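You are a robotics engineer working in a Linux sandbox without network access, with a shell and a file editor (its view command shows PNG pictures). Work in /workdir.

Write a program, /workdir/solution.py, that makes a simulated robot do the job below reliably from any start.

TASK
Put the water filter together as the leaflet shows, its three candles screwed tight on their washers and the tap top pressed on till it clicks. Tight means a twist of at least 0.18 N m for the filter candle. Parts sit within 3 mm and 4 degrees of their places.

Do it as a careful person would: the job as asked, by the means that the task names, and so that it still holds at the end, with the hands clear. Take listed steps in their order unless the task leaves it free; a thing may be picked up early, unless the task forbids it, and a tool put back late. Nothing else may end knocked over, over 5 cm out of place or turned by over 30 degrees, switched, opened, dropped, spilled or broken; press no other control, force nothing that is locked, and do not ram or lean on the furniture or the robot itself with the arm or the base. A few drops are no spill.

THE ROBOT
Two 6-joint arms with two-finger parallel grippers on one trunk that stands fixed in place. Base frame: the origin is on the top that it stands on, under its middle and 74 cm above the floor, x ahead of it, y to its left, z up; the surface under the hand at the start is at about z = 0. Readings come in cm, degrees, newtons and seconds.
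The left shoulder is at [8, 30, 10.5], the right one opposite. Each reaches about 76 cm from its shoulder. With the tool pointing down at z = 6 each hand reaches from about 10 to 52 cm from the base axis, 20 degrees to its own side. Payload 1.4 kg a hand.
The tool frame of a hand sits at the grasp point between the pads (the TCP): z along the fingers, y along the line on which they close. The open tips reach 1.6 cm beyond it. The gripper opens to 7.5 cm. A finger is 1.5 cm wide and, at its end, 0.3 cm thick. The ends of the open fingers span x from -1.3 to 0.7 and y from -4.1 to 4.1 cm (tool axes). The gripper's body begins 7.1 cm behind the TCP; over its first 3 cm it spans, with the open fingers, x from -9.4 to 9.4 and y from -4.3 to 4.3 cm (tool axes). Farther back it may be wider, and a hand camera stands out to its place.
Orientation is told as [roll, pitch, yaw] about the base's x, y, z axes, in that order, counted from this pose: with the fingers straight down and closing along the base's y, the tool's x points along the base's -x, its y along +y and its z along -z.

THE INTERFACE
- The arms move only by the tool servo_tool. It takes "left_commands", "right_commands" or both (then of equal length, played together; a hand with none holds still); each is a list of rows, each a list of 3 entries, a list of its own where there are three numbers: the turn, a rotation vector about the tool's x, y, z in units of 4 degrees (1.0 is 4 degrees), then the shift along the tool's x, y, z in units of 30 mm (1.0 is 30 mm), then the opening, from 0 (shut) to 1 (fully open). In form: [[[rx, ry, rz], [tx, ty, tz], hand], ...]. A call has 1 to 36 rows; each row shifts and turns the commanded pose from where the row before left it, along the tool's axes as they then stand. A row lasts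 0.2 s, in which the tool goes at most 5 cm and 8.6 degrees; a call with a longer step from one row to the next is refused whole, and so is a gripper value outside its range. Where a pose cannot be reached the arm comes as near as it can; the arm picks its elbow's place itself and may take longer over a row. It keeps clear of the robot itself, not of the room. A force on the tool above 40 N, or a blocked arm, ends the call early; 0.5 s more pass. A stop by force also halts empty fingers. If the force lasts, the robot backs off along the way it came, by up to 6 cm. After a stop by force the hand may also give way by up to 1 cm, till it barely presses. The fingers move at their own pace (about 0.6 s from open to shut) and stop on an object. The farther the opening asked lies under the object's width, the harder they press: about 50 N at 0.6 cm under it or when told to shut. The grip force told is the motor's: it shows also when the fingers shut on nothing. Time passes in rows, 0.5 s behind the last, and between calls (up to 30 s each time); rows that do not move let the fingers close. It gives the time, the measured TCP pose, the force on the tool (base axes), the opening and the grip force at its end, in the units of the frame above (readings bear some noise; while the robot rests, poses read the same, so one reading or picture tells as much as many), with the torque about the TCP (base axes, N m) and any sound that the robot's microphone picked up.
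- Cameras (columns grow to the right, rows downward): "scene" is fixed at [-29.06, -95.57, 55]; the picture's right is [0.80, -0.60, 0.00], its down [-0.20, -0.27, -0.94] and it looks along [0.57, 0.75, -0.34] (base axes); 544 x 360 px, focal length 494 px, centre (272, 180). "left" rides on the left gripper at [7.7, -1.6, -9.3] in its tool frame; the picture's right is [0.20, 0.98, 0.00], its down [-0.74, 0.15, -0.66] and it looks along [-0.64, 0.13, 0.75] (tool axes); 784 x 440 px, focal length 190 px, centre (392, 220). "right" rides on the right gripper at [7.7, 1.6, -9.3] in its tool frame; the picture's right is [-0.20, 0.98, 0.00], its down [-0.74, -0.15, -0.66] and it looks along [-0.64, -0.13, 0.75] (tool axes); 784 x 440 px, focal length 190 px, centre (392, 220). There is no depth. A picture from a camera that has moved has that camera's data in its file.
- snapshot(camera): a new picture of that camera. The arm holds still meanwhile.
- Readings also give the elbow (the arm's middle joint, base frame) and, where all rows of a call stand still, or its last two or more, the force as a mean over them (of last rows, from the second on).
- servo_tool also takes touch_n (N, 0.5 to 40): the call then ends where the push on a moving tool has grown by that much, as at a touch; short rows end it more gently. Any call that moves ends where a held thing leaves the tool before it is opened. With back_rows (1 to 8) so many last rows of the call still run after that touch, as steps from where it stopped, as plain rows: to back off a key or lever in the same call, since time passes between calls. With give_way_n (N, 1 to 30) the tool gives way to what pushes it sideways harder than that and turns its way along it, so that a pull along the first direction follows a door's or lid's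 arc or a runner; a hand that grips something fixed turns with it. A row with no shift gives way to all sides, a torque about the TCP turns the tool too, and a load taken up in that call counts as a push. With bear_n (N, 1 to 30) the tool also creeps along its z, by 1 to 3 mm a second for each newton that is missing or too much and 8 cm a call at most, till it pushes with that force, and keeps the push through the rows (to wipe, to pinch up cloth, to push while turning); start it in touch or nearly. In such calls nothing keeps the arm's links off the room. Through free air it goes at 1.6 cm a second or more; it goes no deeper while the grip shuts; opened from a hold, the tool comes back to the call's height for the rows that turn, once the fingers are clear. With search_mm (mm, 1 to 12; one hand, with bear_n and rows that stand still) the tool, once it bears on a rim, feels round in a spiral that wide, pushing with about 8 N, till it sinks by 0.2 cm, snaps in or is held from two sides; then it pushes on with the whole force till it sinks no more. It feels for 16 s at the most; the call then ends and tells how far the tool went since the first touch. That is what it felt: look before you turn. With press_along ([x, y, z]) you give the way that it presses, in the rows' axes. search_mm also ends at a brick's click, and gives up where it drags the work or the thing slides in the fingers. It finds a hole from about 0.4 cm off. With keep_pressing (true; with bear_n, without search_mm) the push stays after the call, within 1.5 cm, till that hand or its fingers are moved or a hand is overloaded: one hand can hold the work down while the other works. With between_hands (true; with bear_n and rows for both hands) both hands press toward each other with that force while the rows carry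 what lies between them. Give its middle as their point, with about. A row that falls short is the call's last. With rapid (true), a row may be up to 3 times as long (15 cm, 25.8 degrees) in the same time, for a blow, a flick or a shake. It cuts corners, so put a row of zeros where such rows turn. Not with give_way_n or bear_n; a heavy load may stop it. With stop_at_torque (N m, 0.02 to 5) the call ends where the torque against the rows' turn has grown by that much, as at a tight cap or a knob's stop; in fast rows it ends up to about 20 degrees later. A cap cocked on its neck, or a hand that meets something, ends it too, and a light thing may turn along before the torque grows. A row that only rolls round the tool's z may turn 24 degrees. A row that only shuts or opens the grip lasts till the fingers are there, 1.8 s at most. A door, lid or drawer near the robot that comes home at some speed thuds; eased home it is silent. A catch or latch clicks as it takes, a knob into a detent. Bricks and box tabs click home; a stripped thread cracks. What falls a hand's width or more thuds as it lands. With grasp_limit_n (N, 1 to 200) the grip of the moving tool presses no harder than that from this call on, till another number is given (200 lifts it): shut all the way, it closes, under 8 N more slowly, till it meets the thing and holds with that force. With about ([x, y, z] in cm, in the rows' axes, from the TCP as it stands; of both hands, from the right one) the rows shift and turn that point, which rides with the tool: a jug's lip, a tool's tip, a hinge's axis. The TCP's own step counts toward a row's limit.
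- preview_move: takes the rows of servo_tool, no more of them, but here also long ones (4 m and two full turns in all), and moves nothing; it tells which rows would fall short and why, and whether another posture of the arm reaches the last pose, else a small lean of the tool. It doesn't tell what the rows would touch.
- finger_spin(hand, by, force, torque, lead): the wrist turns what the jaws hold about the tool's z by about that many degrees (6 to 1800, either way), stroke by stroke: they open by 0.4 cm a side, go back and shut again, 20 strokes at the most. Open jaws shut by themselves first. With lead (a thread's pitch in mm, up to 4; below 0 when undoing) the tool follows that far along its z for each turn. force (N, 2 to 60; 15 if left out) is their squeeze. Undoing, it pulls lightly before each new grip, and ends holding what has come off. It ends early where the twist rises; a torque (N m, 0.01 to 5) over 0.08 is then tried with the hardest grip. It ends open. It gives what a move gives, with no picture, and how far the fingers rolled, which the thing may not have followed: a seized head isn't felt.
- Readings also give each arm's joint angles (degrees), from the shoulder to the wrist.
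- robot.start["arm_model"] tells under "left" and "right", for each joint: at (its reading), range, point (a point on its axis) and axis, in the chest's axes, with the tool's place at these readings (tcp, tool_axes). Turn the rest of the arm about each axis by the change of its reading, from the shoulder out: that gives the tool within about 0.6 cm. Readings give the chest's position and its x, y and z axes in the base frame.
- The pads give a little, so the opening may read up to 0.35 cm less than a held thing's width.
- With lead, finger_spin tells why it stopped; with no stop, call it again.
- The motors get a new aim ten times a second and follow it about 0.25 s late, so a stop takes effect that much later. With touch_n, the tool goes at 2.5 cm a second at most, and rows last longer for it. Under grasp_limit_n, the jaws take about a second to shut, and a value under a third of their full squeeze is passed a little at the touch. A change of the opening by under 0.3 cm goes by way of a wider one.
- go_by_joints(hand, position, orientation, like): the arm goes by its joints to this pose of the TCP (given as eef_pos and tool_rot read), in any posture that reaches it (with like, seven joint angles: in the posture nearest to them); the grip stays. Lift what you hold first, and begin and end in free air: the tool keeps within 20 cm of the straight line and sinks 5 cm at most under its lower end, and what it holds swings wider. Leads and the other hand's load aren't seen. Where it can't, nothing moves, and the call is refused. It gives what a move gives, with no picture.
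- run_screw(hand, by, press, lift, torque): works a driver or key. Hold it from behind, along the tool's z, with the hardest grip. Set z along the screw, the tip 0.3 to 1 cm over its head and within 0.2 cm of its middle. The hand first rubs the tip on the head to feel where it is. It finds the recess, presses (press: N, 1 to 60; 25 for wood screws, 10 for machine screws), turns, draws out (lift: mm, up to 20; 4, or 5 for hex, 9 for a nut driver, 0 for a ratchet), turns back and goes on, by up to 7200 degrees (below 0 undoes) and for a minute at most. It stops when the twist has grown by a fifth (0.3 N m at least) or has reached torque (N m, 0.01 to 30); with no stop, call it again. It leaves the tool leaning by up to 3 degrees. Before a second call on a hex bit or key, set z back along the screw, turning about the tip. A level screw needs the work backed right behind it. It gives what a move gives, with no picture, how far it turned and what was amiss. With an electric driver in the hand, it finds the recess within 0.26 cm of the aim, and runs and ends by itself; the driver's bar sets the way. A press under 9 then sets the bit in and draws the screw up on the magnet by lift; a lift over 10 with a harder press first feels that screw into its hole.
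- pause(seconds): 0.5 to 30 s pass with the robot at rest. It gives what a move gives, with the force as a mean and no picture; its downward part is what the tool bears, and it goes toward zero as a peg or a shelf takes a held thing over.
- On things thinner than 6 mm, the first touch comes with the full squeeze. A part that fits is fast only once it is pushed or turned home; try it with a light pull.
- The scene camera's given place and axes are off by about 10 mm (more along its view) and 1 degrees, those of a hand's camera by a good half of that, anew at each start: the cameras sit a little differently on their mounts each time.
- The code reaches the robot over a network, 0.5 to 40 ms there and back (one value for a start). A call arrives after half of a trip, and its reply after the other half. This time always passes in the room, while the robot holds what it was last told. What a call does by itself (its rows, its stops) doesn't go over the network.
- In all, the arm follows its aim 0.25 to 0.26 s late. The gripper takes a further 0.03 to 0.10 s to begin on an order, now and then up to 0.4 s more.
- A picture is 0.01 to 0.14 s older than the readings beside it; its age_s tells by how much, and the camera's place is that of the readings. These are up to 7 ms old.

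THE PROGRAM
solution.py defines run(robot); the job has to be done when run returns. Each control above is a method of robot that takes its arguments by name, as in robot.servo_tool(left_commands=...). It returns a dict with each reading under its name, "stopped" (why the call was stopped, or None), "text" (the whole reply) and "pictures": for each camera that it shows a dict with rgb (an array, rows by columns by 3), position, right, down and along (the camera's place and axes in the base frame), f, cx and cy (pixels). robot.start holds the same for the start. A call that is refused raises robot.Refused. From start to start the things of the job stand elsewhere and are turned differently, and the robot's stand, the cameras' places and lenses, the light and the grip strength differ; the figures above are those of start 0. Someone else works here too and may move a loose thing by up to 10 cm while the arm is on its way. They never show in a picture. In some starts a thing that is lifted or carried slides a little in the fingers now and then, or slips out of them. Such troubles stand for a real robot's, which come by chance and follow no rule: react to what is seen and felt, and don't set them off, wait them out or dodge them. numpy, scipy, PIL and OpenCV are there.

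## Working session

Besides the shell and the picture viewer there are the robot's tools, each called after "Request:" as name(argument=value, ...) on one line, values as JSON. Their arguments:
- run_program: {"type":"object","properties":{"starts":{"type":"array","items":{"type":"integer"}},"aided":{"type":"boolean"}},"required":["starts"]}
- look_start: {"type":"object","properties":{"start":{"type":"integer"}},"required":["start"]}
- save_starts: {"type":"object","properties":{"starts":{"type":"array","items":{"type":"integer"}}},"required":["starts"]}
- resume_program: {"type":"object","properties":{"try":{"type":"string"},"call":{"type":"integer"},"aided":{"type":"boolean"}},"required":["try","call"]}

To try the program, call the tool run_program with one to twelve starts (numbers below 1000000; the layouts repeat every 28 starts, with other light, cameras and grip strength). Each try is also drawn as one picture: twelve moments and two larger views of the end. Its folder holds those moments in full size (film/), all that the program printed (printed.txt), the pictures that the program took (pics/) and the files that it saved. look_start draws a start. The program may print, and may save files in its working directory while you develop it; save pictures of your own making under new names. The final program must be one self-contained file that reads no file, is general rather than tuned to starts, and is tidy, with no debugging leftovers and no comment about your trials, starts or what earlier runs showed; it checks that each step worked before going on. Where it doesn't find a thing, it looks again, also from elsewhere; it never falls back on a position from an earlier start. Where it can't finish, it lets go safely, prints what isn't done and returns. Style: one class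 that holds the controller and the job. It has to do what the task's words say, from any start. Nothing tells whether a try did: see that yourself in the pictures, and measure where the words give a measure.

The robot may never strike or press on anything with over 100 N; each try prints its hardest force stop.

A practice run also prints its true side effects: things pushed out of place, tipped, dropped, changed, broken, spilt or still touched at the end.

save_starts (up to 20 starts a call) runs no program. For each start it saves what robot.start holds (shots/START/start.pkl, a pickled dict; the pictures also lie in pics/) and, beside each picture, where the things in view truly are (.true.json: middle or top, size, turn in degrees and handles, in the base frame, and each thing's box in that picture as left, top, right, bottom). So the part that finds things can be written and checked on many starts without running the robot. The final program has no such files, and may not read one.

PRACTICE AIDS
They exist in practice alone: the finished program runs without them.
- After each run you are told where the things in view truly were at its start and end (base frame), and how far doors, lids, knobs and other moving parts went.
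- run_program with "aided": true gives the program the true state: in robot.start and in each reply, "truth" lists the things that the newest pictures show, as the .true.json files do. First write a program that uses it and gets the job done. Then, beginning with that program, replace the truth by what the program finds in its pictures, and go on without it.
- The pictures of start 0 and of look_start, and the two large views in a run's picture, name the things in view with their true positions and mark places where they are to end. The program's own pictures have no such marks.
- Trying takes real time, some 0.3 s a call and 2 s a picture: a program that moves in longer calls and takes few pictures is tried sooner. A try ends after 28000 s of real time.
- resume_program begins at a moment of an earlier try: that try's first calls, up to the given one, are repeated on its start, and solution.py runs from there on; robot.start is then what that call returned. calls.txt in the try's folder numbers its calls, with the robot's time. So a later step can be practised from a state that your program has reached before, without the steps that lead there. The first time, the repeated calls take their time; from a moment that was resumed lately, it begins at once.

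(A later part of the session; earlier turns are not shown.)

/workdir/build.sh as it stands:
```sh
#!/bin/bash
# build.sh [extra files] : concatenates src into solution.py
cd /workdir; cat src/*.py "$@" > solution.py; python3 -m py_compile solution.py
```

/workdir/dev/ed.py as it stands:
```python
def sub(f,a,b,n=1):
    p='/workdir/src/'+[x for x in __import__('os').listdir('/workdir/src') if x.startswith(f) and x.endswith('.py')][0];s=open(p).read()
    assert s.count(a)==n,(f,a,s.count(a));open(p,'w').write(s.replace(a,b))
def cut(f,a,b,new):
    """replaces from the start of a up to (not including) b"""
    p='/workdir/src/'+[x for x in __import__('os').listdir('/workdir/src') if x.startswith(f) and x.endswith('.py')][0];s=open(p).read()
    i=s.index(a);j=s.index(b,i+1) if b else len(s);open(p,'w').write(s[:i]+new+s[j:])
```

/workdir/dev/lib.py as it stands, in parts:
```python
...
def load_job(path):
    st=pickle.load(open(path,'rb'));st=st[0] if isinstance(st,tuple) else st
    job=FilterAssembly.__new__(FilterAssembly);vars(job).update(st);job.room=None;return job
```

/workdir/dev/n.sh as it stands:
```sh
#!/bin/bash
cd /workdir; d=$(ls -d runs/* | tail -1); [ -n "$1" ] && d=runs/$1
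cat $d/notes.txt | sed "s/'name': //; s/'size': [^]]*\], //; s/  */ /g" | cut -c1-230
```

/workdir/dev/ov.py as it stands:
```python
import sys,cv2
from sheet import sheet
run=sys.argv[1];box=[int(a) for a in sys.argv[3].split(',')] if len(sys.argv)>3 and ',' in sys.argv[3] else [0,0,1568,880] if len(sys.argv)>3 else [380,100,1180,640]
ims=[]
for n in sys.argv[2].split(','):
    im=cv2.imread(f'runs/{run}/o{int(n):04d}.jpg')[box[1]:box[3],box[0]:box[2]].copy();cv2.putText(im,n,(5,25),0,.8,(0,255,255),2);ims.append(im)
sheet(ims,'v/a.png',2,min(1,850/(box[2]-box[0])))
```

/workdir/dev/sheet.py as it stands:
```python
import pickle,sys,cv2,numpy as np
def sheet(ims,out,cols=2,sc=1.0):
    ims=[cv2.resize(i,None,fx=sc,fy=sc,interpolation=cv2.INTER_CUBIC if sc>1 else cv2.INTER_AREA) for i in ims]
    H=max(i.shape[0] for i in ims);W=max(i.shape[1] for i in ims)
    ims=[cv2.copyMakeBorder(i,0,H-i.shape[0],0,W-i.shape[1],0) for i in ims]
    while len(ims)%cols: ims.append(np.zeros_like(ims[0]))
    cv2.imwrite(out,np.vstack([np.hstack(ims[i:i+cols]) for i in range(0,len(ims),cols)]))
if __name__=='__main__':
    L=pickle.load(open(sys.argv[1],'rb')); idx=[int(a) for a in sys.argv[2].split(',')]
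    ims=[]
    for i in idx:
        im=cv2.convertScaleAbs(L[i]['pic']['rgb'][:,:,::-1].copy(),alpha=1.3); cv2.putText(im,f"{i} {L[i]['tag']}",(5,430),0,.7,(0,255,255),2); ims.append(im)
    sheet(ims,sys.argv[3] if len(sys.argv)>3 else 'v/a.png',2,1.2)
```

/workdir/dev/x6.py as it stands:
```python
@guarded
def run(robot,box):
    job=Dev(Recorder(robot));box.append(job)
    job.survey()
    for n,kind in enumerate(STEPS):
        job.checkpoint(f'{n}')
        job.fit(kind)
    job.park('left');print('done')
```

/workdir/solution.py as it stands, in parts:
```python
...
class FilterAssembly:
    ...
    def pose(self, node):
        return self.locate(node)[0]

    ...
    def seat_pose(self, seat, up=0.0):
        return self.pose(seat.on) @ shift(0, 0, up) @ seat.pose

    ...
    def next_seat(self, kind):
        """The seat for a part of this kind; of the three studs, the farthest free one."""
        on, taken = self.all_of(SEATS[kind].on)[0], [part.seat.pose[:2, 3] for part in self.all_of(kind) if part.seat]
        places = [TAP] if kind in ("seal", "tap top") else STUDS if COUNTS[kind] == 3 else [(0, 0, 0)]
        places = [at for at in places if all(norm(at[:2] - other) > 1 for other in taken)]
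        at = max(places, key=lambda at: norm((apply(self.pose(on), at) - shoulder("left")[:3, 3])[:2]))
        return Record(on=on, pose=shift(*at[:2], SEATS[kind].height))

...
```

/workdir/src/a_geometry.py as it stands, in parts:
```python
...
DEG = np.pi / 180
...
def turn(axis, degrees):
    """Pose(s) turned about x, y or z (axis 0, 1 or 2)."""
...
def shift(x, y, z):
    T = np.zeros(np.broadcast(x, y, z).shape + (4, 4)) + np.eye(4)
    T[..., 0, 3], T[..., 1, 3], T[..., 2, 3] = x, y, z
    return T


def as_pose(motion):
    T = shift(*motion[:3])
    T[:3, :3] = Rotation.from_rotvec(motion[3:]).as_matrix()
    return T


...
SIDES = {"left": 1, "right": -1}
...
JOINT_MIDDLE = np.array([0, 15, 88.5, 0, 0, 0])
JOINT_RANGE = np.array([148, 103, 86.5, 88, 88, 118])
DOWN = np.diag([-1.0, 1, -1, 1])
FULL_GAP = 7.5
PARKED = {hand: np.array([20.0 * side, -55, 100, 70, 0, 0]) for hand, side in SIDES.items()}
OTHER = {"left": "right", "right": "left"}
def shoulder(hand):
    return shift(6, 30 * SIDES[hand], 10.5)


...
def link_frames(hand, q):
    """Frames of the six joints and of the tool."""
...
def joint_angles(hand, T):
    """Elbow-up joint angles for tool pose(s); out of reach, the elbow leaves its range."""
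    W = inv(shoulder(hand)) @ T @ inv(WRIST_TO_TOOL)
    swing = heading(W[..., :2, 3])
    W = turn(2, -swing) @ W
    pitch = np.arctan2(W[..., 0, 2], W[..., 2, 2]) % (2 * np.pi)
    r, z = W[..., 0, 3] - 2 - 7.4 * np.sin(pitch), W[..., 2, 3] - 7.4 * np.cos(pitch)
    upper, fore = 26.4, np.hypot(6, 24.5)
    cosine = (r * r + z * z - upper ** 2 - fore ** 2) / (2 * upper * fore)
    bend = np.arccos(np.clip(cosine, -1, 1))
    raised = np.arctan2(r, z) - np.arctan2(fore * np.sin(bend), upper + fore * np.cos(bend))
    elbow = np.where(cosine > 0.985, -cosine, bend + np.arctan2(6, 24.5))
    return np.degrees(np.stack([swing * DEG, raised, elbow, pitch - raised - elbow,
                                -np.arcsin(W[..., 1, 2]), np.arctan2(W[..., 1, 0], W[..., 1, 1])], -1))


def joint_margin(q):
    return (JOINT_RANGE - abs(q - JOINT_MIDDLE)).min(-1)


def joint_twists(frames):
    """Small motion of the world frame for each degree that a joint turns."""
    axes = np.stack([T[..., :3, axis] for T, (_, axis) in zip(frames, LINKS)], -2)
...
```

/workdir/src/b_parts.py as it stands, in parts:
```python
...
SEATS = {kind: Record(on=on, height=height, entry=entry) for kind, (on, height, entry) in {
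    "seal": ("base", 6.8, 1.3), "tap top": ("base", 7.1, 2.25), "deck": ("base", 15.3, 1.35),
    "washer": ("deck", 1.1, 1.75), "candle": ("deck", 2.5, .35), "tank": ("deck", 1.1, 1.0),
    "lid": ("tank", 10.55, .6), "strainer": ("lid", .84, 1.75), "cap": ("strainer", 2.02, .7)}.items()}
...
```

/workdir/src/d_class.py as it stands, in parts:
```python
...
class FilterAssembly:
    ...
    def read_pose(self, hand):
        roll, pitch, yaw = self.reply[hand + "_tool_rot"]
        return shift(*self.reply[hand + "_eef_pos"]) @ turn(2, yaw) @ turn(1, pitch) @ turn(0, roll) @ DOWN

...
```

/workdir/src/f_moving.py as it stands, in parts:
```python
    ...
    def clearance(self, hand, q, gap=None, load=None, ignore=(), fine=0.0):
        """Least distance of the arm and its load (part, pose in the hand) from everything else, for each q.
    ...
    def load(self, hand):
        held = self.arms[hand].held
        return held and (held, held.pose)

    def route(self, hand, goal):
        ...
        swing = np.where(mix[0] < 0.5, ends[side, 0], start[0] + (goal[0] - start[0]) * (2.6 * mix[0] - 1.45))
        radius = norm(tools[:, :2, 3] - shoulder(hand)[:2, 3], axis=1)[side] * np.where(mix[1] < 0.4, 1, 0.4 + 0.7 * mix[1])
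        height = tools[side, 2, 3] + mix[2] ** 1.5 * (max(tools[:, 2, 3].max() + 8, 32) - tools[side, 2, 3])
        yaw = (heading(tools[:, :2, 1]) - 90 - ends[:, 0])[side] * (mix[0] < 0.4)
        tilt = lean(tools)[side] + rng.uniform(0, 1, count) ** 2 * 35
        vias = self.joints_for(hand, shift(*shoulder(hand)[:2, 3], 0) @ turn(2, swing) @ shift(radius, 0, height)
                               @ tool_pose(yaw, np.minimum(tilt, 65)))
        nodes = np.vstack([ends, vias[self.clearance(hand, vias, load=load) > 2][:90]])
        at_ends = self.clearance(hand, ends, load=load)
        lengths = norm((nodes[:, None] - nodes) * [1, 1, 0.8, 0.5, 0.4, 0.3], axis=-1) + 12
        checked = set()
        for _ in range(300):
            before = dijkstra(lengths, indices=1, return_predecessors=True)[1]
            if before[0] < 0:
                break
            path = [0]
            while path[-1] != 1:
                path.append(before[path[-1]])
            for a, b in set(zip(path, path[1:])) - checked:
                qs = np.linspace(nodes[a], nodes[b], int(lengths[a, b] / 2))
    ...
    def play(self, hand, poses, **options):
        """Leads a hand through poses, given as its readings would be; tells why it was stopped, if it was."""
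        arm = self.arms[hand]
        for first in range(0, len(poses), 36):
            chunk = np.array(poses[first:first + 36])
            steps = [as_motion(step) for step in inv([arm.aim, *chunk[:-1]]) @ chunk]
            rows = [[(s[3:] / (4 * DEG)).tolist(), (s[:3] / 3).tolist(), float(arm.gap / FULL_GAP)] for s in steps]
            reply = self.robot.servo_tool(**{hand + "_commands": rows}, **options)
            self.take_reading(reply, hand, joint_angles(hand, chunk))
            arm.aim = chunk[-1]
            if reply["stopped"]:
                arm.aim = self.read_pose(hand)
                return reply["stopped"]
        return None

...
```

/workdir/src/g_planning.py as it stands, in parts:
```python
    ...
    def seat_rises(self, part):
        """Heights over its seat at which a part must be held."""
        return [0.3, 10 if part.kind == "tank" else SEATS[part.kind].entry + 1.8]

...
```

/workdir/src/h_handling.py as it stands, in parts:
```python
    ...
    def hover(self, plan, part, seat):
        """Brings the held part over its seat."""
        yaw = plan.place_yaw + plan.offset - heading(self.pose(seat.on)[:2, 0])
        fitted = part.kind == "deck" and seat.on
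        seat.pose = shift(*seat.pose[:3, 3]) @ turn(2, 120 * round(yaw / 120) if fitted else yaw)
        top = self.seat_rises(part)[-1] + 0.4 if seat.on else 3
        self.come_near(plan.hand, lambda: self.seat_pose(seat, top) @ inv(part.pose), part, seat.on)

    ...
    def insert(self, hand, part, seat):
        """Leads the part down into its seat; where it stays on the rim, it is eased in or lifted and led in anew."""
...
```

View /workdir/runs/018_start0/film.png

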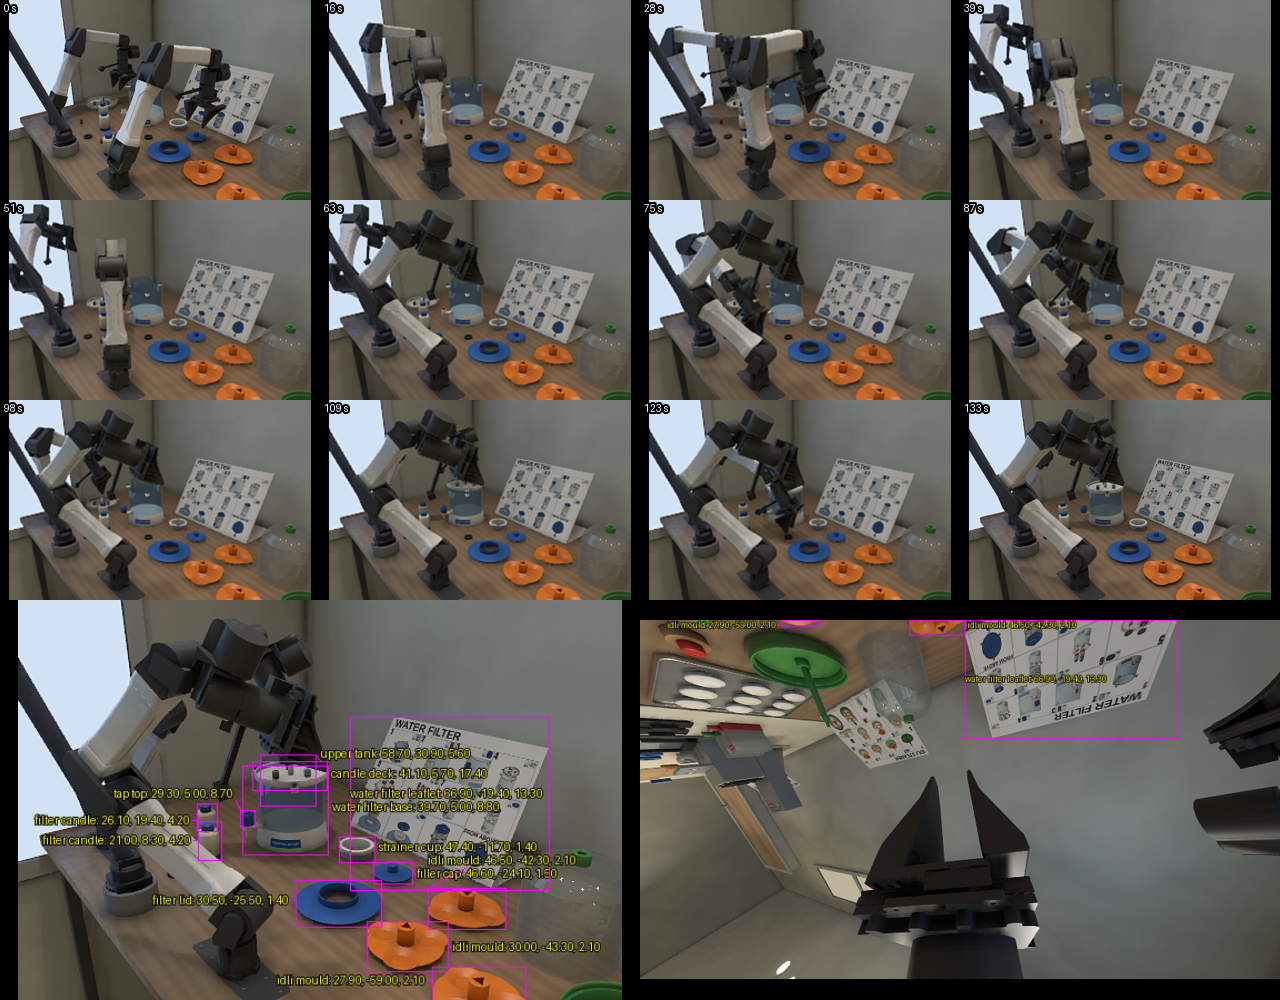

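```bash
cd /workdir && cat > dev/t11.py <<'E'
from lib import *
L=pickle.load(open('runs/018_start0/log.pkl','rb'))
print(json.dumps(L[0][2]['arm_model']['left'])[:1500])
job=load_job('runs/018_start0/ck_end.pkl')
def rp(r,hand):
    roll,pitch,yaw=r[hand+'_tool_rot'];return shift(*r[hand+'_eef_pos'])@turn(2,yaw)@turn(1,pitch)@turn(0,roll)@DOWN
aim={h:rp(L[0][2],h) for h in SIDES}
for n,(name,kw,r) in enumerate(L):
    if name!='servo_tool': continue
    h='left' if 'left_commands' in kw else 'right'
    qs=[]
    for rot,sh,g in kw[h+'_commands']:
        aim[h]=aim[h]@as_pose(np.r_[np.array(sh)*3,np.array(rot)*4*DEG]);qs.append(joint_angles(h,aim[h]))
    j=np.array(r[h+'_joint angles'])[[0,1,3,4,5,6]]-[0,0,0,0,90,0]
    print(n,h,len(qs),qs[-1].round(1),(j-qs[-1]).round(1),(rp(r,h)-aim[h])[:3,3], 'REACH' if 'out of reach' in r['text'] else '')
print(np.array(qs))
E
python3 dev/t11.py | cut -c1-1500
```

```text
{"at": [0.35, 25.67, 0.0, 75.82, 79.75, 89.81, 0.38], "range": [[-148.0, 173.0], [-88.0, 118.0], [0.0, 0.0], [2.0, 175.0], [-88.0, 88.0], [2.0, 178.0], [-118.0, 118.0]], "point": [[6.0, 30.0, -4.09], [8.0, 29.99, 0.0], [8.0, 29.99, 0.0], [19.44, 29.92, 23.8], [44.64, 29.76, 24.8], [48.43, 29.74, 17.31], [44.4, 29.75, 13.87]], "axis": [[0.0, 0.0, -1.0], [0.0061, 1.0, 0.0], [0.0, 0.0, 0.0], [0.0061, 1.0, 0.0], [0.0061, 1.0, 0.0], [0.9997, -0.0061, -0.0217], [0.0217, 0.0031, 0.9998]], "slides": [false, false, false, false, false, false, false], "tcp": [39.72, 29.71, 0.87], "tool_axes": [[-0.9998, -0.0006, 0.0217], [-0.0007, 1.0, -0.0031], [-0.0217, -0.0031, -0.9998]]}
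1 left 11 [-0.3  9.5 67.4 81.2  0.2 -0.4] [ 0.4  0.6 -0.4  0.4 -0.5  0.7] [ 0.04  0.12 -0.1 ] 
3 right 11 [ 0.4 10.3 66.6 81.7 -0.2  0.4] [-0.1  0.1  0.2  0.2 -0.1  0.1] [-0.1  -0.07 -0.18] 
5 left 11 [ 9.9  2.6 98.5 77.6  1.6 33.5] [-20.1  -0.1  -0.3   0.4  -3.1 -67. ] [-0.13  0.08  0.21] 
7 right 19 [70.9  2.2 98.8 77.6  3.6 38.1] [-0.4  0.  -0.1  0.   0.  -0.1] [0.15 0.   0.04] 
9 left 11 [-39.1   2.8  98.   77.4   0.  -35.5] [78.2 -0.2 -0.1  0.1 -0.4 71.1] [-0.1  -0.07  0.14] 
11 right 4 [ 70.3 -19.7 116.   75.9   4.9  36.9] [ 0.2  0.2 -0.4  0.3 -0.1  0.2] [-0.08  0.05  0.12] 
13 left 10 [-43.6 -17.7 115.2  75.7   1.1  -0.5] [86.7  0.1 -0.2  0.2 -2.1  0.8] [0.13 0.12 0.09] 
15 right 14 [16.6 -7.2 95.6 77.4 12.8 42. ] [ 0.2  0.1  0.2 -0.3 -0.1 -0. ] [ 0.03  0.09 -0.06] 
17 left 21 [ 49.6 -54.   99.   73.4  26.7  13.1] [-100.5    0.4   -0.4    1.   -54.5  -27.5] [-0.05 -0.   -0.14] 
18 right 23 [80.9 17.7 81.3 39.1  1.4  2.8] [-0.2  0.3 -0.1 -0.2  0.1  0.5] [ 0.12  0.13 -0.11] 
20 right 5 [81.2 27.2 89.9 20.3  1.5  3.1] [-0.1  0.1 -0.8  0.4  0.1  0.4] [0.17 0.18 0.32] 
22 right 3 [81.2 28.7 94.2 14.5  1.4  2.8] [-0.  -0.1 -0.2  0.2  0.3  0.2] [0.12 0.01 0.16] 
24 right 1 [81.2 28.9 94.4 14.2  1.3  2.8] [-0.  -0.1 -0.2  0.2  0.4  0.2] [0.1  0.05 0.23] 
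25 right 1 [81.2 28.9 94.4 14.2  1.3  2.8] [-0.1 -0.2 -0.1 -0.2  0.1  0. ] [0.12 0.1  0.22] 
26 right 4 [81.1 26.3 89.  21.9  1.1  2.5] [-0.2  0.9 -0.3 -0.2  0.2 -0. ] [ 0.19  0.1  -0.56] 
28 right 12 [59.1  0.4 84.6 53.   6.9  8.9] [ 0.2  0.2  0.4 -0.2  0.  -0.1] [-0.09  0.15 -0.33] 
30 right 5 [ 58.6   4.7 102.6  30.7   6.5   8.4] [ 0.2 -0.2  0.   0.   0.4  0.3] [-0.03  0.01  0.14] 
32 right 2 [ 58.7   5.2 106.   27.    6.4   8.4] [ 0.2 -0.1  0.3 -0.4  0.5  0.3] [-0.01 -0.    0.02] 
34 right 5 [ 58.7   5.7 108.4  24.1   6.4   8.3] [ 0.1 -0.   0.2 -0.2  0.2  0.1] [ 0.03 -0.01 -0.05] 
35 right 3 [ 58.7   6.1 109.9  22.2   6.4   8.4] [ 0.1 -0.3 -0.3  0.7  0.2  0. ] [-0.03 -0.07  0.31] 
36 right 1 [ 58.7   5.9 109.4  23.    6.4   8.2] [ 0.1 -0.1  0.1 -0.1  0.2  0.2] [-0.01 -0.02  0.05] 
37 right 1 [ 58.7   5.9 109.4  23.    6.4   8.2] [ 0.2 -0.1  0.1 -0.1  0.2  0.2] [-0.02 -0.01  0.05] 
38 right 4 [ 59.2   0.2 109.2  29.    6.6   8.5] [ 0.1  0.3  0.3 -0.7  0.2  0.2] [ 0.06  0.14 -0.17] 
40 right 29 [-60.9 -53.2  98.2  76.6 -36.7 -19.1] [ 1.6 -0.7  0.8 -0.7  1.   1.1] [-0.04  0.19 -0.16] 
41 left 26 [-64.4 -12.7 112.3  40.2   4.6   1.7] [128.5  -0.3  -0.2   0.3  -9.3  -3.3] [0.08 0.14 0.18] 
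43 left 6 [-65.6  -2.6 126.   16.    4.    0.6] [131.3  -0.1  -0.8   0.8  -7.7  -1. ] [ 0.05 -0.15  0.4 ] 
45 left 5 [-65.7   1.6 132.5   5.3   4.    0.7] [131.3  -0.1  -0.7   0.8  -7.9  -1.3] [ 0.17 -0.09  0.34] 
47 left 1 [-65.6   2.1 132.7   4.6   4.    0.7] [131.2  -0.1  -0.7   0.7  -7.9  -1.3] [ 0.09 -0.16  0.29] 
48 left 1 [-65.6   2.1 132.7   4.6   4.    0.7] [131.2  -0.1  -0.4   0.2  -7.9  -1.3] [ 0.1  -0.16  0.24] 
49 left 4 [-65.4  -2.2 127.   14.4   4.    0.8] [130.6   0.3   0.1  -0.1  -8.   -1.7] [ 0.09  0.09 -0.23] 
51 left 10 [-53.4 -12.8  94.4  61.2 -13.5 -21.4] [106.6   0.    0.2  -0.2  26.8  42.3] [ 0.08  0.05 -0.17] 
53 left 5 [-51.  -10.2 115.2  37.4 -12.2 -19.3] [101.7   0.1  -0.7   0.4  24.3  38.5] [0.2  0.01 0.32] 
55 left 2 [-51.2 -10.1 119.2  33.4 -12.1 -19.4] [102.3   0.   -0.7   0.6  24.3  38.9] [0.11 0.01 0.29] 
57 left 5 [-51.3  -9.7 122.2  30.1 -12.  -19.4] [102.4  -0.2  -0.5   0.5  24.2  38.9] [0.12 0.04 0.33] 
58 left 3 [-51.3  -9.4 123.9  28.1 -12.1 -19.5] [102.6  -0.3  -0.3   0.1  24.4  39.1] [ 0.11 -0.06  0.38] 
59 left 3 [-51.3  -9.  125.6  26.  -12.1 -19.5] [102.6  -0.4  -0.7   0.4  24.5  39.2] [ 0.16 -0.07  0.58] 
60 left 2 [-51.3  -8.8 126.2  25.1 -12.1 -19.5] [102.7  -0.8  -0.7   0.6  24.8  39.1] [ 0.15 -0.03  0.82] 
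61 left 1 [-51.5  -9.7 126.   25.4 -12.8 -19.7] [102.9  -0.   -0.5   0.4  25.6  39.2] [ 0.12 -0.05  0.28] 
62 left 1 [-51.5  -9.7 126.   25.4 -12.8 -19.7] [102.9  -0.   -0.5   0.4  25.6  39.3] [ 0.09 -0.07  0.28] 
63 left 4 [-53.3 -15.3 124.   33.5 -13.9 -21.1] [106.5   0.4  -0.2   0.4  27.5  42.1] [-0.02  0.04 -0.14] 
65 right 2 [-49.2 -54.3  99.3  73.  -26.4 -12.6] [-10.2   0.4  -0.3   2.9  -9.   -5.7] [-0.02  0.03 -0.19] 
66 left 16 [ 19.3 -14.8 105.2  65.1  13.1  24.7] [-38.2  -0.3  -0.2   0.4 -26.  -49. ] [-0.1  -0.23  0.16] 
68 left 6 [ 16.7 -10.7 126.   39.5  12.1  22.3] [-33.3  -0.4  -0.3   0.5 -24.2 -44.4] [ 0.02 -0.07  0.33] 
70 left 5 [ 17.   -7.8 133.3  29.7  12.1  22.4] [-34.1  -0.6  -0.3   0.7 -24.2 -45. ] [-0.08  0.03  0.33] 
72 left 1 [ 17.   -7.5 133.6  29.   12.2  22.4] [-34.2  -0.4  -0.4   0.6 -24.3 -45.1] [-0.02  0.15  0.29] 
73 left 1 [ 17.   -7.5 133.6  29.   12.2  22.4] [-34.1  -0.4   0.    0.3 -24.4 -45. ] [-0.05  0.07  0.18] 
74 left 4 [ 16.9 -10.3 126.5  38.9  12.2  22.5] [-34.1  -0.1   0.6   0.9 -24.3 -45.2] [-0.67 -0.01 -0.39] 
76 left 21 [-37.3  29.3  44.1  82.2 -13.  -30.9] [74.6 -0.2  0.9  0.3 25.8 61.8] [-0.26  0.2  -0.34] 
78 left 2 [-37.4  26.6  52.1  76.4 -13.2 -31. ] [74.7  1.3 -0.8  1.4 26.  61.9] [-0.18  0.11 -0.67] 
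80 left 5 [-37.5  24.5  58.4  71.8 -13.3 -31. ] [74.9  1.3 -0.9  1.4 26.2 61.8] [-0.17  0.09 -0.67] 
81 left 3 [-37.5  23.7  61.6  69.3 -13.3 -31. ] [74.7  0.7 -1.2  1.5 26.2 61.8] [-0.06  0.16  0.  ] 
82 left 1 [-37.3  24.1  60.2  70.2 -13.2 -30.9] [74.5  0.3  0.1  0.7 26.  61.7] [-0.18  0.13 -0.4 ] 
83 left 1 [-37.3  24.1  60.2  70.2 -13.2 -30.9] [74.5  0.3 -0.3  0.4 26.2 61.7] [ 0.    0.11 -0.09] 
84 left 4 [-38.4  23.8  52.5  77.9 -13.7 -31.9] [76.4  0.6 -0.9  0.5 26.9 63.4] [ 0.17  0.08 -0.04] 
86 right 2 [-47.4 -54.4  99.4  72.6 -24.8 -11.8] [-11.7   0.5  -0.3   3.  -10.3  -6.2] [-0.01 -0.   -0.16] 
87 left 17 [-57.6  25.2  69.1  57.3   2.3  -0.5] [114.9  -0.2  -0.1   0.1  -4.7   1.1] [0.19 0.13 0.19] 
89 left 6 [-58.   31.4  83.5  36.5   2.3  -0.8] [116.   -0.5  -0.    0.3  -4.5   1.8] [-0.01  0.04  0.39] 
91 left 3 [-58.1  33.1  87.3  31.3   2.2  -0.8] [116.1  -0.7  -0.1   0.4  -4.4   1.8] [0.07 0.07 0.55] 
93 left 1 [-58.1  33.4  87.5  30.8   2.2  -0.8] [116.1  -0.6  -0.1   0.3  -4.4   1.8] [0.05 0.05 0.5 ] 
94 left 1 [-58.1  33.4  87.5  30.8   2.2  -0.7] [116.1  -0.5  -0.1   0.3  -4.4   1.7] [0.08 0.05 0.43] 
95 left 1 [-58.2  33.4  87.5  30.8   2.1  -0.7] [116.2  -0.5  -0.1   0.3  -4.3   1.7] [0.1  0.06 0.43] 
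96 left 1 [-58.2  33.4  87.5  30.8   2.1  -0.7] [116.2  -0.4  -0.3   0.3  -4.3   1.4] [ 0.17 -0.02  0.49] 
97 left 5 [-57.9  31.4  81.2  39.    2.2  -0.4] [115.8   0.5   0.3  -0.1  -4.3   1. ] [-0.06  0.11 -0.49] 
99 left 22 [-35.8 -22.8  86.   89.7   2.4   1.5] [ 84.2  57.4 -55.1  -3.   -5.   -2.2] [ 14.55 -22.45  -3.27] REACH
[[-57.82  31.52  80.47  39.64   2.19  -0.37]
 [-57.49  31.76  78.35  41.53   2.19  -0.34]
 [-56.94  32.16  74.87  44.64   2.2   -0.29]
 [-56.18  32.71  70.09  48.91   2.21  -0.23]
 [-55.23  33.4   64.12  54.25   2.21  -0.15]
 [-54.12  34.22  57.07  60.55   2.22  -0.05]
 [-52.85  35.14  49.09  67.68   2.23   0.06]
 [-51.47  36.14  40.35  75.5    2.25   0.18]
 [-49.99  37.22  31.01  83.84   2.26   0.3 ]
 [-48.45  38.35 -56.8  170.62   2.27   0.44]
 [-46.87  37.11 -57.24 172.38   2.29   0.57]
 [-45.3   28.55  26.14  97.66   2.3    0.71]
 [-43.76  20.16  35.87  96.4    2.31   0.84]
 [-42.28  12.12  45.21  95.18   2.33   0.96]
 [-40.89   4.6   53.96  94.03   2.34   1.08]
 [-39.63  -2.24  61.94  92.97   2.35   1.19]
 [-38.51  -8.28  68.99  92.02   2.36   1.29]
 [-37.57 -13.39  74.96  91.21   2.37   1.37]
 [-36.81 -17.46  79.74  90.55   2.37   1.43]
 [-36.26 -20.43  83.22  90.06   2.38   1.48]
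 [-35.92 -22.23  85.34  89.77   2.38   1.51]
 [-35.81 -22.83  86.05  89.66   2.38   1.52]]
```

```bash
cd /workdir && cat > dev/t11.py <<'E'
from lib import *
job=load_job('runs/018_start0/ck_end.pkl')
for p in job.parts: print(p.kind,getattr(p.parent,'kind',p.parent),job.pose(p)[:3,3],p.pose[:3,3],p.missed)
job=load_job('runs/018_start0/ck_3.pkl')
seat=job.next_seat('washer');print(job.seat_pose(seat))
E
python3 dev/t11.py | cut -c1-1500; sed -n 1213,1223p solution.py
```

```text
deck base [41.19  5.05 15.31] [ 0.04  0.   15.3 ] 0
tank None [58.46 31.01 -0.  ] [58.46 31.01 -0.  ] 0
cap None [ 46.25 -24.12  -0.01] [ 46.25 -24.12  -0.01] 0
strainer None [ 47.04 -11.68   0.01] [ 47.04 -11.68   0.01] 0
base None [41.13  5.05  0.01] [41.13  5.05  0.01] 0
candle None [25.79 19.54  0.  ] [25.79 19.54  0.  ] 1
candle None [20.58  8.45  0.  ] [20.58  8.45  0.  ] 0
lid None [ 30.09 -25.54   0.02] [ 30.09 -25.54   0.02] 0
candle None [ 12.17 -11.45  -0.01] [ 12.17 -11.45  -0.01] 0
tap top base [28.89  5.08  7.11] [-12.24   0.01   7.09] 0
washer None [11.11  5.81 -0.  ] [11.11  5.81 -0.  ] 0
washer None [14.69 -2.24 -0.  ] [14.69 -2.24 -0.  ] 0
seal base [28.88  5.03  6.78] [-12.25  -0.04   6.76] 0
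washer left [34.56 -3.41 22.4 ] [0.63 0.02 1.89] 0
[[ 1.    0.   -0.   43.26]
 [-0.    1.    0.    1.47]
 [ 0.   -0.    1.   16.41]
 [ 0.    0.    0.    1.  ]]

    def come_near(self, hand, goal, *parts):
        """Goes to the goal (a function of the estimate), with a look at the parts on the way."""
        stops = [shift(0, 0, up) @ goal() @ shift(0, 0, -back) for up, back in ((6, 5), (3, 7), (0, 9), (9, 0), (0, 5))]
        free = self.clearance(hand, self.joints_for(hand, np.array(stops)), load=self.load(hand)) > 1.5
        if free.any() and norm((self.pose(hand) - goal())[:3, 3]) > 12:
            self.go(hand, stops[free.argmax()])
            self.confirm(hand, *parts)
        self.go(hand, goal())
        self.confirm(hand, *parts)
```

```bash
cd /workdir/dev && python3 - <<'E'
from ed import *
sub('a_',"""PARKED = {hand: np.array([20.0 * side, -55, 100, 70, 0, 0]) for hand, side in SIDES.items()}""",
"""PARKED = {"left": np.array([15.0, -30, 80, 78, 0, 0]), "right": np.array([-40.0, -30, 80, 78, 0, 0])}""")
sub('a_',"""    \"\"\"Elbow-up joint angles for tool pose(s); out of reach, the elbow leaves its range.\"\"\"""","""    \"\"\"Elbow-up joint angles for tool pose(s); out of reach, those of the stretched arm.\"\"\"""")
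sub('a_',"""    cosine = (r * r + z * z - upper ** 2 - fore ** 2) / (2 * upper * fore)
    bend = np.arccos(np.clip(cosine, -1, 1))
""","""    bend = np.arccos(np.clip((r * r + z * z - upper ** 2 - fore ** 2) / (2 * upper * fore), -1, 1))
""")
sub('a_',"""    elbow = np.where(cosine > 0.985, -cosine, bend + np.arctan2(6, 24.5))
""","""    elbow = bend + np.arctan2(6, 24.5)
""")
sub('a_',"""def joint_margin(q):
    return (JOINT_RANGE - abs(q - JOINT_MIDDLE)).min(-1)
""","""def joint_margin(q):
    \"\"\"How far an arm is from its joints' ends, from full stretch and from having its wrist over its shoulder.\"\"\"
    upper, fore, wrist = np.moveaxis(np.cumsum(q[..., 1:4], -1) * DEG, -1, 0)
    radius = 2 + 26.4 * np.sin(upper) + 24.5 * np.sin(fore) - 6 * np.cos(fore) + 7.4 * np.sin(wrist)
    return np.minimum((JOINT_RANGE - abs(q - JOINT_MIDDLE)).min(-1), np.minimum((q[..., 2] - 26) / 3, 2 * radius - 8))
""")
sub('f_',"""        at_ends = self.clearance(hand, ends, load=load)
""","""        at_ends = self.clearance(hand, ends, load=load)
        if at_ends[1] < -0.5:
            return None
""")
sub('f_',"""            if reply["stopped"]:
                arm.aim = self.read_pose(hand)
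                return reply["stopped"]
""","""            if reply["stopped"] or "out of reach" in reply["text"]:
                arm.aim = self.read_pose(hand)
                return reply["stopped"] or "out of reach"
""")
sub('g_',"""[0.3, 10 if part.kind == "tank" else SEATS[part.kind].entry + 1.8]""","""[0.3, 10 if part.kind == "tank" else SEATS[part.kind].entry + 2]""")
sub('h_',"""self.seat_rises(part)[-1] + 0.4 if""","""self.seat_rises(part)[-1] if""")
E
cd /workdir; ./build.sh dev/harness.py dev/x6.py; python3 - <<'E'
import sys; sys.path.insert(0,'/workdir/dev')
from lib import *
for h in SIDES: print(joint_margin(PARKED[h]), link_frames(h,PARKED[h])[6][:3,3])
E
```

```text
10.0 [25.26 35.16 35.45]
10.0 [ 21.27 -42.82  35.45]
```

Request:
run_program(starts=[0,1,2], aided=true)

```text
start 0: the program ran to its end; ended at 245 s after 191 calls; force stops 0; side effects: none; picture: runs/019_start0/film.png
truly, at the start (base frame, cm): water filter base middle [39.7, 5.0, 8.8], turned -90.0 degrees; tap seal middle [14.9, 20.3, 1.3], turned -97.0 degrees; candle deck middle [33.4, 37.1, 2.1], turned 26.0 degrees; sealing washer middle [31.2, -11.0, 0.4], turned 179.0 degrees; sealing washer middle [11.5, 5.6, 0.4], turned 3.0 degrees; sealing washer middle [15.1, -2.4, 0.4], turned -176.0 degrees; upper tank middle [58.7, 30.9, 5.6], turned -97.0 degrees; filter lid middle [30.5, -25.5, 1.4], turned -90.0 degrees; strainer cup middle [47.4, -11.7, 1.4], turned 20.0 degrees; filler cap middle [46.6, -24.1, 1.5], turned -148.0 degrees; filter candle middle [26.1, 19.4, 4.2], turned -81.0 degrees; filter candle middle [21.0, 8.3, 4.2], turned -37.0 degrees; filter candle middle [12.6, -11.6, 4.2], turned 104.0 degrees; idli mould middle [46.5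, -42.3, 2.1], turned -110.0 degrees; idli mould middle [30.0, -43.3, 2.1], turned -55.0 degrees; water filter leaflet middle [66.9, -19.4, 13.3], turned -89.0 degrees
truly, at the end (base frame, cm): water filter base middle [39.7, 5.0, 8.8], turned -90.0 degrees; candle deck middle [41.0, 5.8, 17.4], turned 30.0 degrees; sealing washer middle [43.5, 1.5, 16.8], turned -161.0 degrees; sealing washer middle [43.5, 8.7, 16.8], turned 42.0 degrees; sealing washer middle [37.2, 5.1, 16.8], turned -136.0 degrees; upper tank middle [58.7, 30.9, 5.6], turned -97.0 degrees; filter lid middle [30.5, -25.5, 1.4], turned -90.0 degrees; strainer cup middle [47.4, -11.7, 1.4], turned 20.0 degrees; filler cap middle [46.6, -24.1, 1.5], turned -148.0 degrees; tap top middle [29.3, 5.0, 8.7], turned -157.0 degrees; filter candle middle [26.1, 19.4, 4.2], turned -81.0 degrees; filter candle middle [43.6, 1.4, 22.0], turned 144.0 degrees; idli mould middle [30.0, -43.3, 2.1], turned -55.0 degrees; idli mould middle [27.9, -59.0, 2.1], turned -90.0 degrees; water filter leaflet middle [66.9, -19.4, 13.3], turned -89.0 degrees; idli mould middle [46.5, -42.3, 2.1], turned -110.0 degrees
Traceback (most recent call last):
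  File "solution.py", line 1391, in screw_down
    self.come_near(hand, lambda: tool() @ shift(0, 0, -3), candle)
    ~~~~~~~~~~~~~~^^^^^^^^^^^^^^^^^^^^^^^^^^^^^^^^^^^^^^^^^^^^^^^^
  File "solution.py", line 1225, in come_near
    self.go(hand, goal())
    ~~~~~~~^^^^^^^^^^^^^^
  File "solution.py", line 1017, in go
    raise Setback("no free path for the %s hand" % hand)
<run_path>.Setback: no free path for the left hand

start 1: the program ran to its end; ended at 73 s after 44 calls; force stops 0; side effects: none; picture: runs/019_start1/film.png
truly, at the start (base frame, cm): water filter base middle [36.8, 40.2, 8.8], turned -87.0 degrees; tap seal middle [19.7, 51.1, 1.3], turned 103.0 degrees; candle deck middle [31.7, 70.6, 2.1], turned -82.0 degrees; sealing washer middle [17.6, 22.4, 0.4], turned 89.0 degrees; sealing washer middle [35.4, 55.9, 0.4], turned -24.0 degrees; sealing washer middle [18.1, 38.3, 0.4], turned -37.0 degrees; upper tank middle [59.3, 60.7, 5.6], turned -94.0 degrees; filter lid middle [21.6, 9.6, 1.4], turned -90.0 degrees; strainer cup middle [40.2, 19.4, 1.4], turned 16.0 degrees; filler cap middle [42.5, 7.9, 1.5], turned 91.0 degrees; tap top middle [17.2, 32.0, 1.6], turned 13.0 degrees; filter candle middle [8.0, 60.9, 4.2], turned -34.0 degrees; filter candle middle [24.8, 23.4, 4.2], turned 168.0 degrees; filter candle middle [5.1, 45.1, 4.2], turned 18.0 degrees; idli mould middle [22.9, -24.0, 2.1], turned -90.0 degrees; steamer dish middle [32.5, -41.0, 7.9], turned -90.0 degrees
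truly, at the end (base frame, cm): water filter base middle [36.8, 40.2, 8.8], turned -87.0 degrees; tap seal middle [26.4, 39.5, 8.1], turned 63.0 degrees; candle deck middle [31.7, 70.6, 2.1], turned -82.0 degrees; sealing washer middle [17.6, 22.4, 0.4], turned 89.0 degrees; sealing washer middle [35.4, 55.9, 0.4], turned -24.0 degrees; sealing washer middle [18.1, 38.3, 0.4], turned -37.0 degrees; upper tank middle [59.3, 60.7, 5.6], turned -94.0 degrees; filter lid middle [21.6, 9.6, 1.4], turned -90.0 degrees; strainer cup middle [40.2, 19.4, 1.4], turned 16.0 degrees; filler cap middle [42.5, 7.9, 1.5], turned 91.0 degrees; tap top middle [17.2, 32.0, 1.6], turned 13.0 degrees; filter candle middle [24.8, 23.4, 4.2], turned 168.0 degrees; filter candle middle [5.1, 45.1, 4.2], turned 18.0 degrees; steamer dish middle [32.5, -41.0, 7.9], turned -90.0 degrees; idli middle [29.0, -58.7, 1.5], turned -90.0 degrees; steamer hood middle [46.0, -25.0, 8.8], turned -90.0 degrees
Traceback (most recent call last):
  File "solution.py", line 1443, in fit
    self.pick(plan, part)
    ~~~~~~~~~^^^^^^^^^^^^
  File "solution.py", line 1236, in pick
    self.settle(hand, tool(0.2))
    ~~~~~~~~~~~^^^^^^^^^^^^^^^^^
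  File "solution.py", line 1047, in settle
    raise Setback("the %s hand was stopped (%s)" % (hand, stopped))
<run_path>.Setback: the left hand was stopped (out of reach)

start 2: the program ran to its end; ended at 76 s after 46 calls; force stops 0; side effects: none; picture: runs/019_start2/film.png
truly, at the start (base frame, cm): water filter base middle [40.8, 13.5, 8.8], turned -90.0 degrees; tap seal middle [24.7, 16.9, 1.3], turned -59.0 degrees; candle deck middle [25.6, 45.6, 2.1], turned 52.0 degrees; sealing washer middle [24.2, 12.3, 0.4], turned -87.0 degrees; sealing washer middle [20.4, 6.1, 0.4], turned 11.0 degrees; upper tank middle [59.9, 35.5, 5.6], turned -86.0 degrees; filter lid middle [32.1, -13.1, 1.4], turned -89.0 degrees; strainer cup middle [49.3, -2.4, 1.4], turned -85.0 degrees; filler cap middle [49.1, -13.1, 1.5], turned -97.0 degrees; tap top middle [41.4, -0.1, 1.6], turned -86.0 degrees; filter candle middle [13.2, 11.4, 4.2], turned 79.0 degrees; filter candle middle [33.5, 28.0, 4.2], turned -104.0 degrees; filter candle middle [12.7, -10.0, 4.2], turned -61.0 degrees; idli mould middle [46.5, -32.3, 2.1], turned -110.0 degrees; idli mould middle [30.0, -33.3, 2.1], turned -55.0 degrees; steamer hood middle [51.0, -50.0, 8.8], turned -90.0 degrees
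truly, at the end (base frame, cm): water filter base middle [40.8, 13.5, 8.8], turned -90.0 degrees; tap seal middle [30.5, 13.4, 8.1], turned -40.0 degrees; candle deck middle [25.6, 45.6, 2.1], turned 52.0 degrees; sealing washer middle [24.2, 12.3, 0.4], turned -87.0 degrees; sealing washer middle [20.4, 6.1, 0.4], turned 11.0 degrees; sealing washer middle [24.4, 26.7, 0.4], turned -73.0 degrees; upper tank middle [59.9, 35.5, 5.6], turned -86.0 degrees; filter lid middle [32.1, -13.1, 1.4], turned -89.0 degrees; strainer cup middle [49.3, -2.4, 1.4], turned -85.0 degrees; filler cap middle [49.1, -13.1, 1.5], turned -97.0 degrees; tap top middle [41.4, -0.1, 1.6], turned -86.0 degrees; filter candle middle [13.2, 11.4, 4.2], turned 79.0 degrees; filter candle middle [33.5, 28.0, 4.2], turned -104.0 degrees; filter candle middle [12.7, -10.0, 4.2], turned -61.0 degrees; water filter leaflet middle [67.0, -5.9, 13.3], turned -89.0 degrees; idli mould middle [46.5, -32.3, 2.1], turned -110.0 degrees
Traceback (most recent call last):
  File "solution.py", line 1443, in fit
    self.pick(plan, part)
    ~~~~~~~~~^^^^^^^^^^^^
  File "solution.py", line 1237, in pick
    self.confirm(hand, part)
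    ~~~~~~~~~~~~^^^^^^^^^^^^
  File "solution.py", line 1216, in confirm
    raise Setback("the %s is not where it was" % part.kind)
<run_path>.Setback: the tap top is not where it was
```

```bash
cd /workdir; dev/n.sh 019_start0 | tail -32; echo; dev/n.sh 019_start1 | tail -8; echo; dev/n.sh 019_start2 | tail -8; python3 - <<'E'
import pickle,numpy as np
L=pickle.load(open('/workdir/runs/019_start1/log.pkl','rb'))
for name,kw,r in L[-1:]:
    print(name, {k:(len(v) if isinstance(v,list) else v) for k,v in kw.items()}); print(r['text'][:700])
E
python3 dev/ov.py 019_start2 44,46
```

```text
144 seated washer est [ 0. -0.16 -0.08] [-0. 0.1 -0. ] sig [0.06 0.15 0.1 ] true [-0.02 -0.17 -0. ] 0 0 F [0.8, 0.1, -0.9]
checkpoint 5 call 144
144 plan washer left 1.7981494918125975 24.0 -80.0 -40.0
146 look left 
148 look left base n64 sh0.58 col0.94 sur2 m4:0.67 BAD; candle n64 sh0.71 col0.94 sur1 ok; candle n41 sh0.79 col0.84 sur1 ok; washer n32 sh0.98 col0.92 sur1 ok
150 look left strainer n45 sh0.68 col0.60 sur1 BAD; candle n61 sh0.67 col0.98 sur2 ok; candle n29 sh0.45 col0.88 sur0 BAD; washer n33 sh0.90 col0.81 sur1 ok
153 shut 3.57 49.7 [0.5, -0.5, 1.2] [([15.2, -2.4, 0.4], 0)]
155 look left deck n17 sh0.56 col1.00 sur1 BAD; candle n68 sh0.66 col0.93 sur1 ok; candle n18 sh1.00 col1.00 sur1 ok; washer n51 sh1.00 col0.83 sur2 ok
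157 look left deck n101 sh0.84 col0.97 sur2 m35:0.91 ok; washer n14 sh1.00 col0.99 sur1 ok; washer n31 sh0.97 col0.87 sur1 ok
159 look left deck n94 sh0.87 col0.90 sur1 m30:0.89 ok; washer n15 sh1.00 col0.97 sur1 ok; washer n41 sh1.00 col0.89 sur2 ok; washer n10 sh1.00 col1.00 sur1 ok
159 hover washer est [-0.03 0.03 2.13] [ 0.3 -0.2 0.2] sig [0.03 0.05 0.04] true [-0. -0.01 2.1 ] 1 0 F [2.6, -1.5, 1.3]
160 lower washer est [-0.05 0.01 0.83] [ 0.1 -0.3 0.1] sig [0.05 0.06 0.06] true [-0. -0.01 0.8 ] 1 0 F [1.3, -1.1, 0.4] 0.7 0
161 lower washer est [-0.08 0.01 -0.04] [-0.4 -0.4 0.1] sig [0.06 0.07 0.06] true [-0. -0.01 -0. ] 1 0 F [0.4, -1.4, 2.1] -0.35 0
165 look left deck n89 sh0.80 col0.96 sur3 m30:0.91 ok; washer n19 sh1.00 col0.96 sur1 ok; washer n8 sh1.00 col0.95 sur1 ok
165 seated washer est [ 0.03 -0.07 -0.13] [ 0.2 0.2 -0. ] sig [0.06 0.14 0.12] true [-0. -0.01 -0. ] 0 0 F [-2.5, 1.7, -1.7]
checkpoint 6 call 165
165 plan candle left 1.7583675493686848 44.0 -80.0 -40.0
167 look left 
169 look left candle n115 sh0.86 col0.95 sur0 ok
171 look left candle n125 sh0.82 col0.96 sur0 ok
175 shut 2.7 49.8 [0.6, -1.0, 0.4] [([12.7, -11.6, 4.2], 0)]
177 look left candle n99 sh0.80 col0.96 sur1 ok
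179 look left candle n104 sh0.56 col0.97 sur0 BAD
181 look left deck n39 sh0.79 col0.88 sur1 m14:0.59 ok; candle n105 sh0.59 col0.97 sur0 BAD; washer n9 sh0.89 col0.80 sur1 ok
183 look left deck n39 sh0.80 col0.88 sur1 m12:0.78 ok; base n19 sh1.00 col0.00 sur2 m17:1.00 BAD; candle n104 sh0.59 col0.97 sur0 BAD; washer n28 sh0.84 col0.91 sur1 ok
183 hover candle est [-0.06 0.46 0.55] [1.7 0.3 0.1] sig [0.05 0.07 0.04] true [-0.07 0.23 0.4 ] 2 0 F [1.1, -1.3, -0.5]
184 hover candle est [-0.06 0.44 0.55] [1.3 0.2 0.1] sig [0.06 0.08 0.06] true [-0.01 0.3 0.5 ] 1 0 F [-0.5, 0.1, -1.6]
185 hover candle est [-0.16 0.3 0.7 ] [ 0.8 0.3 -0. ] sig [0.07 0.08 0.07] true [-0.13 0.15 0.6 ] 1 0 F [2.9, -0.8, 0.9]
187 lower candle est [-0.02 -0.07 0.03] [-0.5 -0. -0.1] sig [0.08 0.09 0.08] true [ 0.03 -0.12 0. ] 0 0 F [0.9, -0.8, 1.9] -0.35 0
191 look left candle n109 sh0.72 col0.92 sur0 ok
191 seated candle est [ 0.02 -0.05 -0.02] [-0.2 -0.1 -0. ] sig [0.06 0.13 0.09] true [ 0.03 -0.12 0. ] 0 0 F [-0.7, 0.8, -0.9]
checkpoint end call 191

36 lower seal est [ 0.01 -0.02 0.44] [-0. 0.1 0.2] sig [0.07 0.09 0.06] true [ 0.12 -0.1 0.5 ] 1 0 F [0.2, -0.6, -1.1] 0.48 0.3
37 lower seal est [-0.07 0.02 -0.08] [-0. 0. 0.2] sig [0.08 0.09 0.06] true [ 0.12 -0.1 0. ] 1 0 F [-1.9, -0.7, 3.7] -0.35 0
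41 look left seal n12 sh0.92 col0.71 sur0 ok; tank n29 sh0.55 col0.66 sur1 BAD
41 seated seal est [ 0.04 -0.05 -0.11] [ 0.2 0.3 -0. ] sig [0.15 0.19 0.13] true [ 0.12 -0.1 0. ] 0 0 F [-0.2, -0.2, -1.2]
checkpoint 1 call 41
41 plan tap top left 1.166753807768658 28.0 50.0 0.0
43 look left candle n114 sh0.88 col0.92 sur1 ok; tap top n39 sh0.97 col0.86 sur1 ok; washer n46 sh1.00 col0.98 sur2 ok; washer n19 sh0.91 col0.83 sur2 ok; deck n35 sh0.46 col0.80 sur2 m5:0.80 BAD
checkpoint end call 44

39 look left washer n44 sh1.00 col0.98 sur0 ok; seal n12 sh0.83 col0.73 sur0 ok
39 seated seal est [-0.02 -0. -0.05] [-0.4 0.3 0. ] sig [0.19 0.15 0.11] true [ 0.1 -0.14 0. ] 0 0 F [-0.2, 0.0, -1.2]
checkpoint 1 call 39
39 plan tap top right 1.3108192146879492 40.0 90.0 30.0
42 look right base n193 sh0.71 col0.84 sur1 m29:0.42 BAD; deck n51 sh0.42 col0.87 sur1 m4:0.57 BAD; candle n25 sh0.13 col0.60 sur0 BAD
44 look right base n128 sh0.62 col0.81 sur2 m16:0.00 BAD; strainer n145 sh0.88 col0.74 sur2 ok; tap top n45 sh0.88 col0.72 sur2 ok; tank n15 sh0.57 col0.50 sur2 BAD; seal n8 sh1.00 col0.37 sur1 BAD
46 look right base n47 sh0.17 col0.76 sur5 m13:0.00 BAD; deck n28 sh0.56 col0.52 sur1 BAD; strainer n127 sh0.64 col0.46 sur1 BAD; tap top n34 sh0.91 col0.39 sur3 BAD; tank n17 sh0.48 col0.27 sur2 BAD
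checkpoint end call 46
servo_tool {'left_commands': 5}
time_s: 73.1
left_eef_pos: [17.4, 31.94, 6.16]
left_tool_rot: [1.4, -23.5, 54.1]
left_contact_force: [-0.2, -1.1, 0.2]
left_torque: [-0.04, 0.02, 0.02]
left_finger_gap: 4.56
left_grip_force: 0.0
left_joint angles: [2.2, -44.7, 0.0, 145.9, 66.5, 110.2, 54.4]
left_elbow: [-10.45, 30.68, 29.43]
left hand out of reach, approached as far as the arm can: row 1 (row 1: the arm would meet the robot's body; short by 0.7 cm and 0.0 degrees)
right_eef_pos: [21.38, -42.82, 35.54]
right_tool_rot: [-0.2, -52.1, -39.5]
right_contact_force: [0.2, 0.0, -0.8]
right_torque: [-0.03, 0.01, 0.04]
right_finger_gap: 7.49
right_grip_force: 0.0
right_joint angles: [-39.7, -29.8, 0.0, 79.7, 78.0, 90.0, -0.2]
right_elb
```

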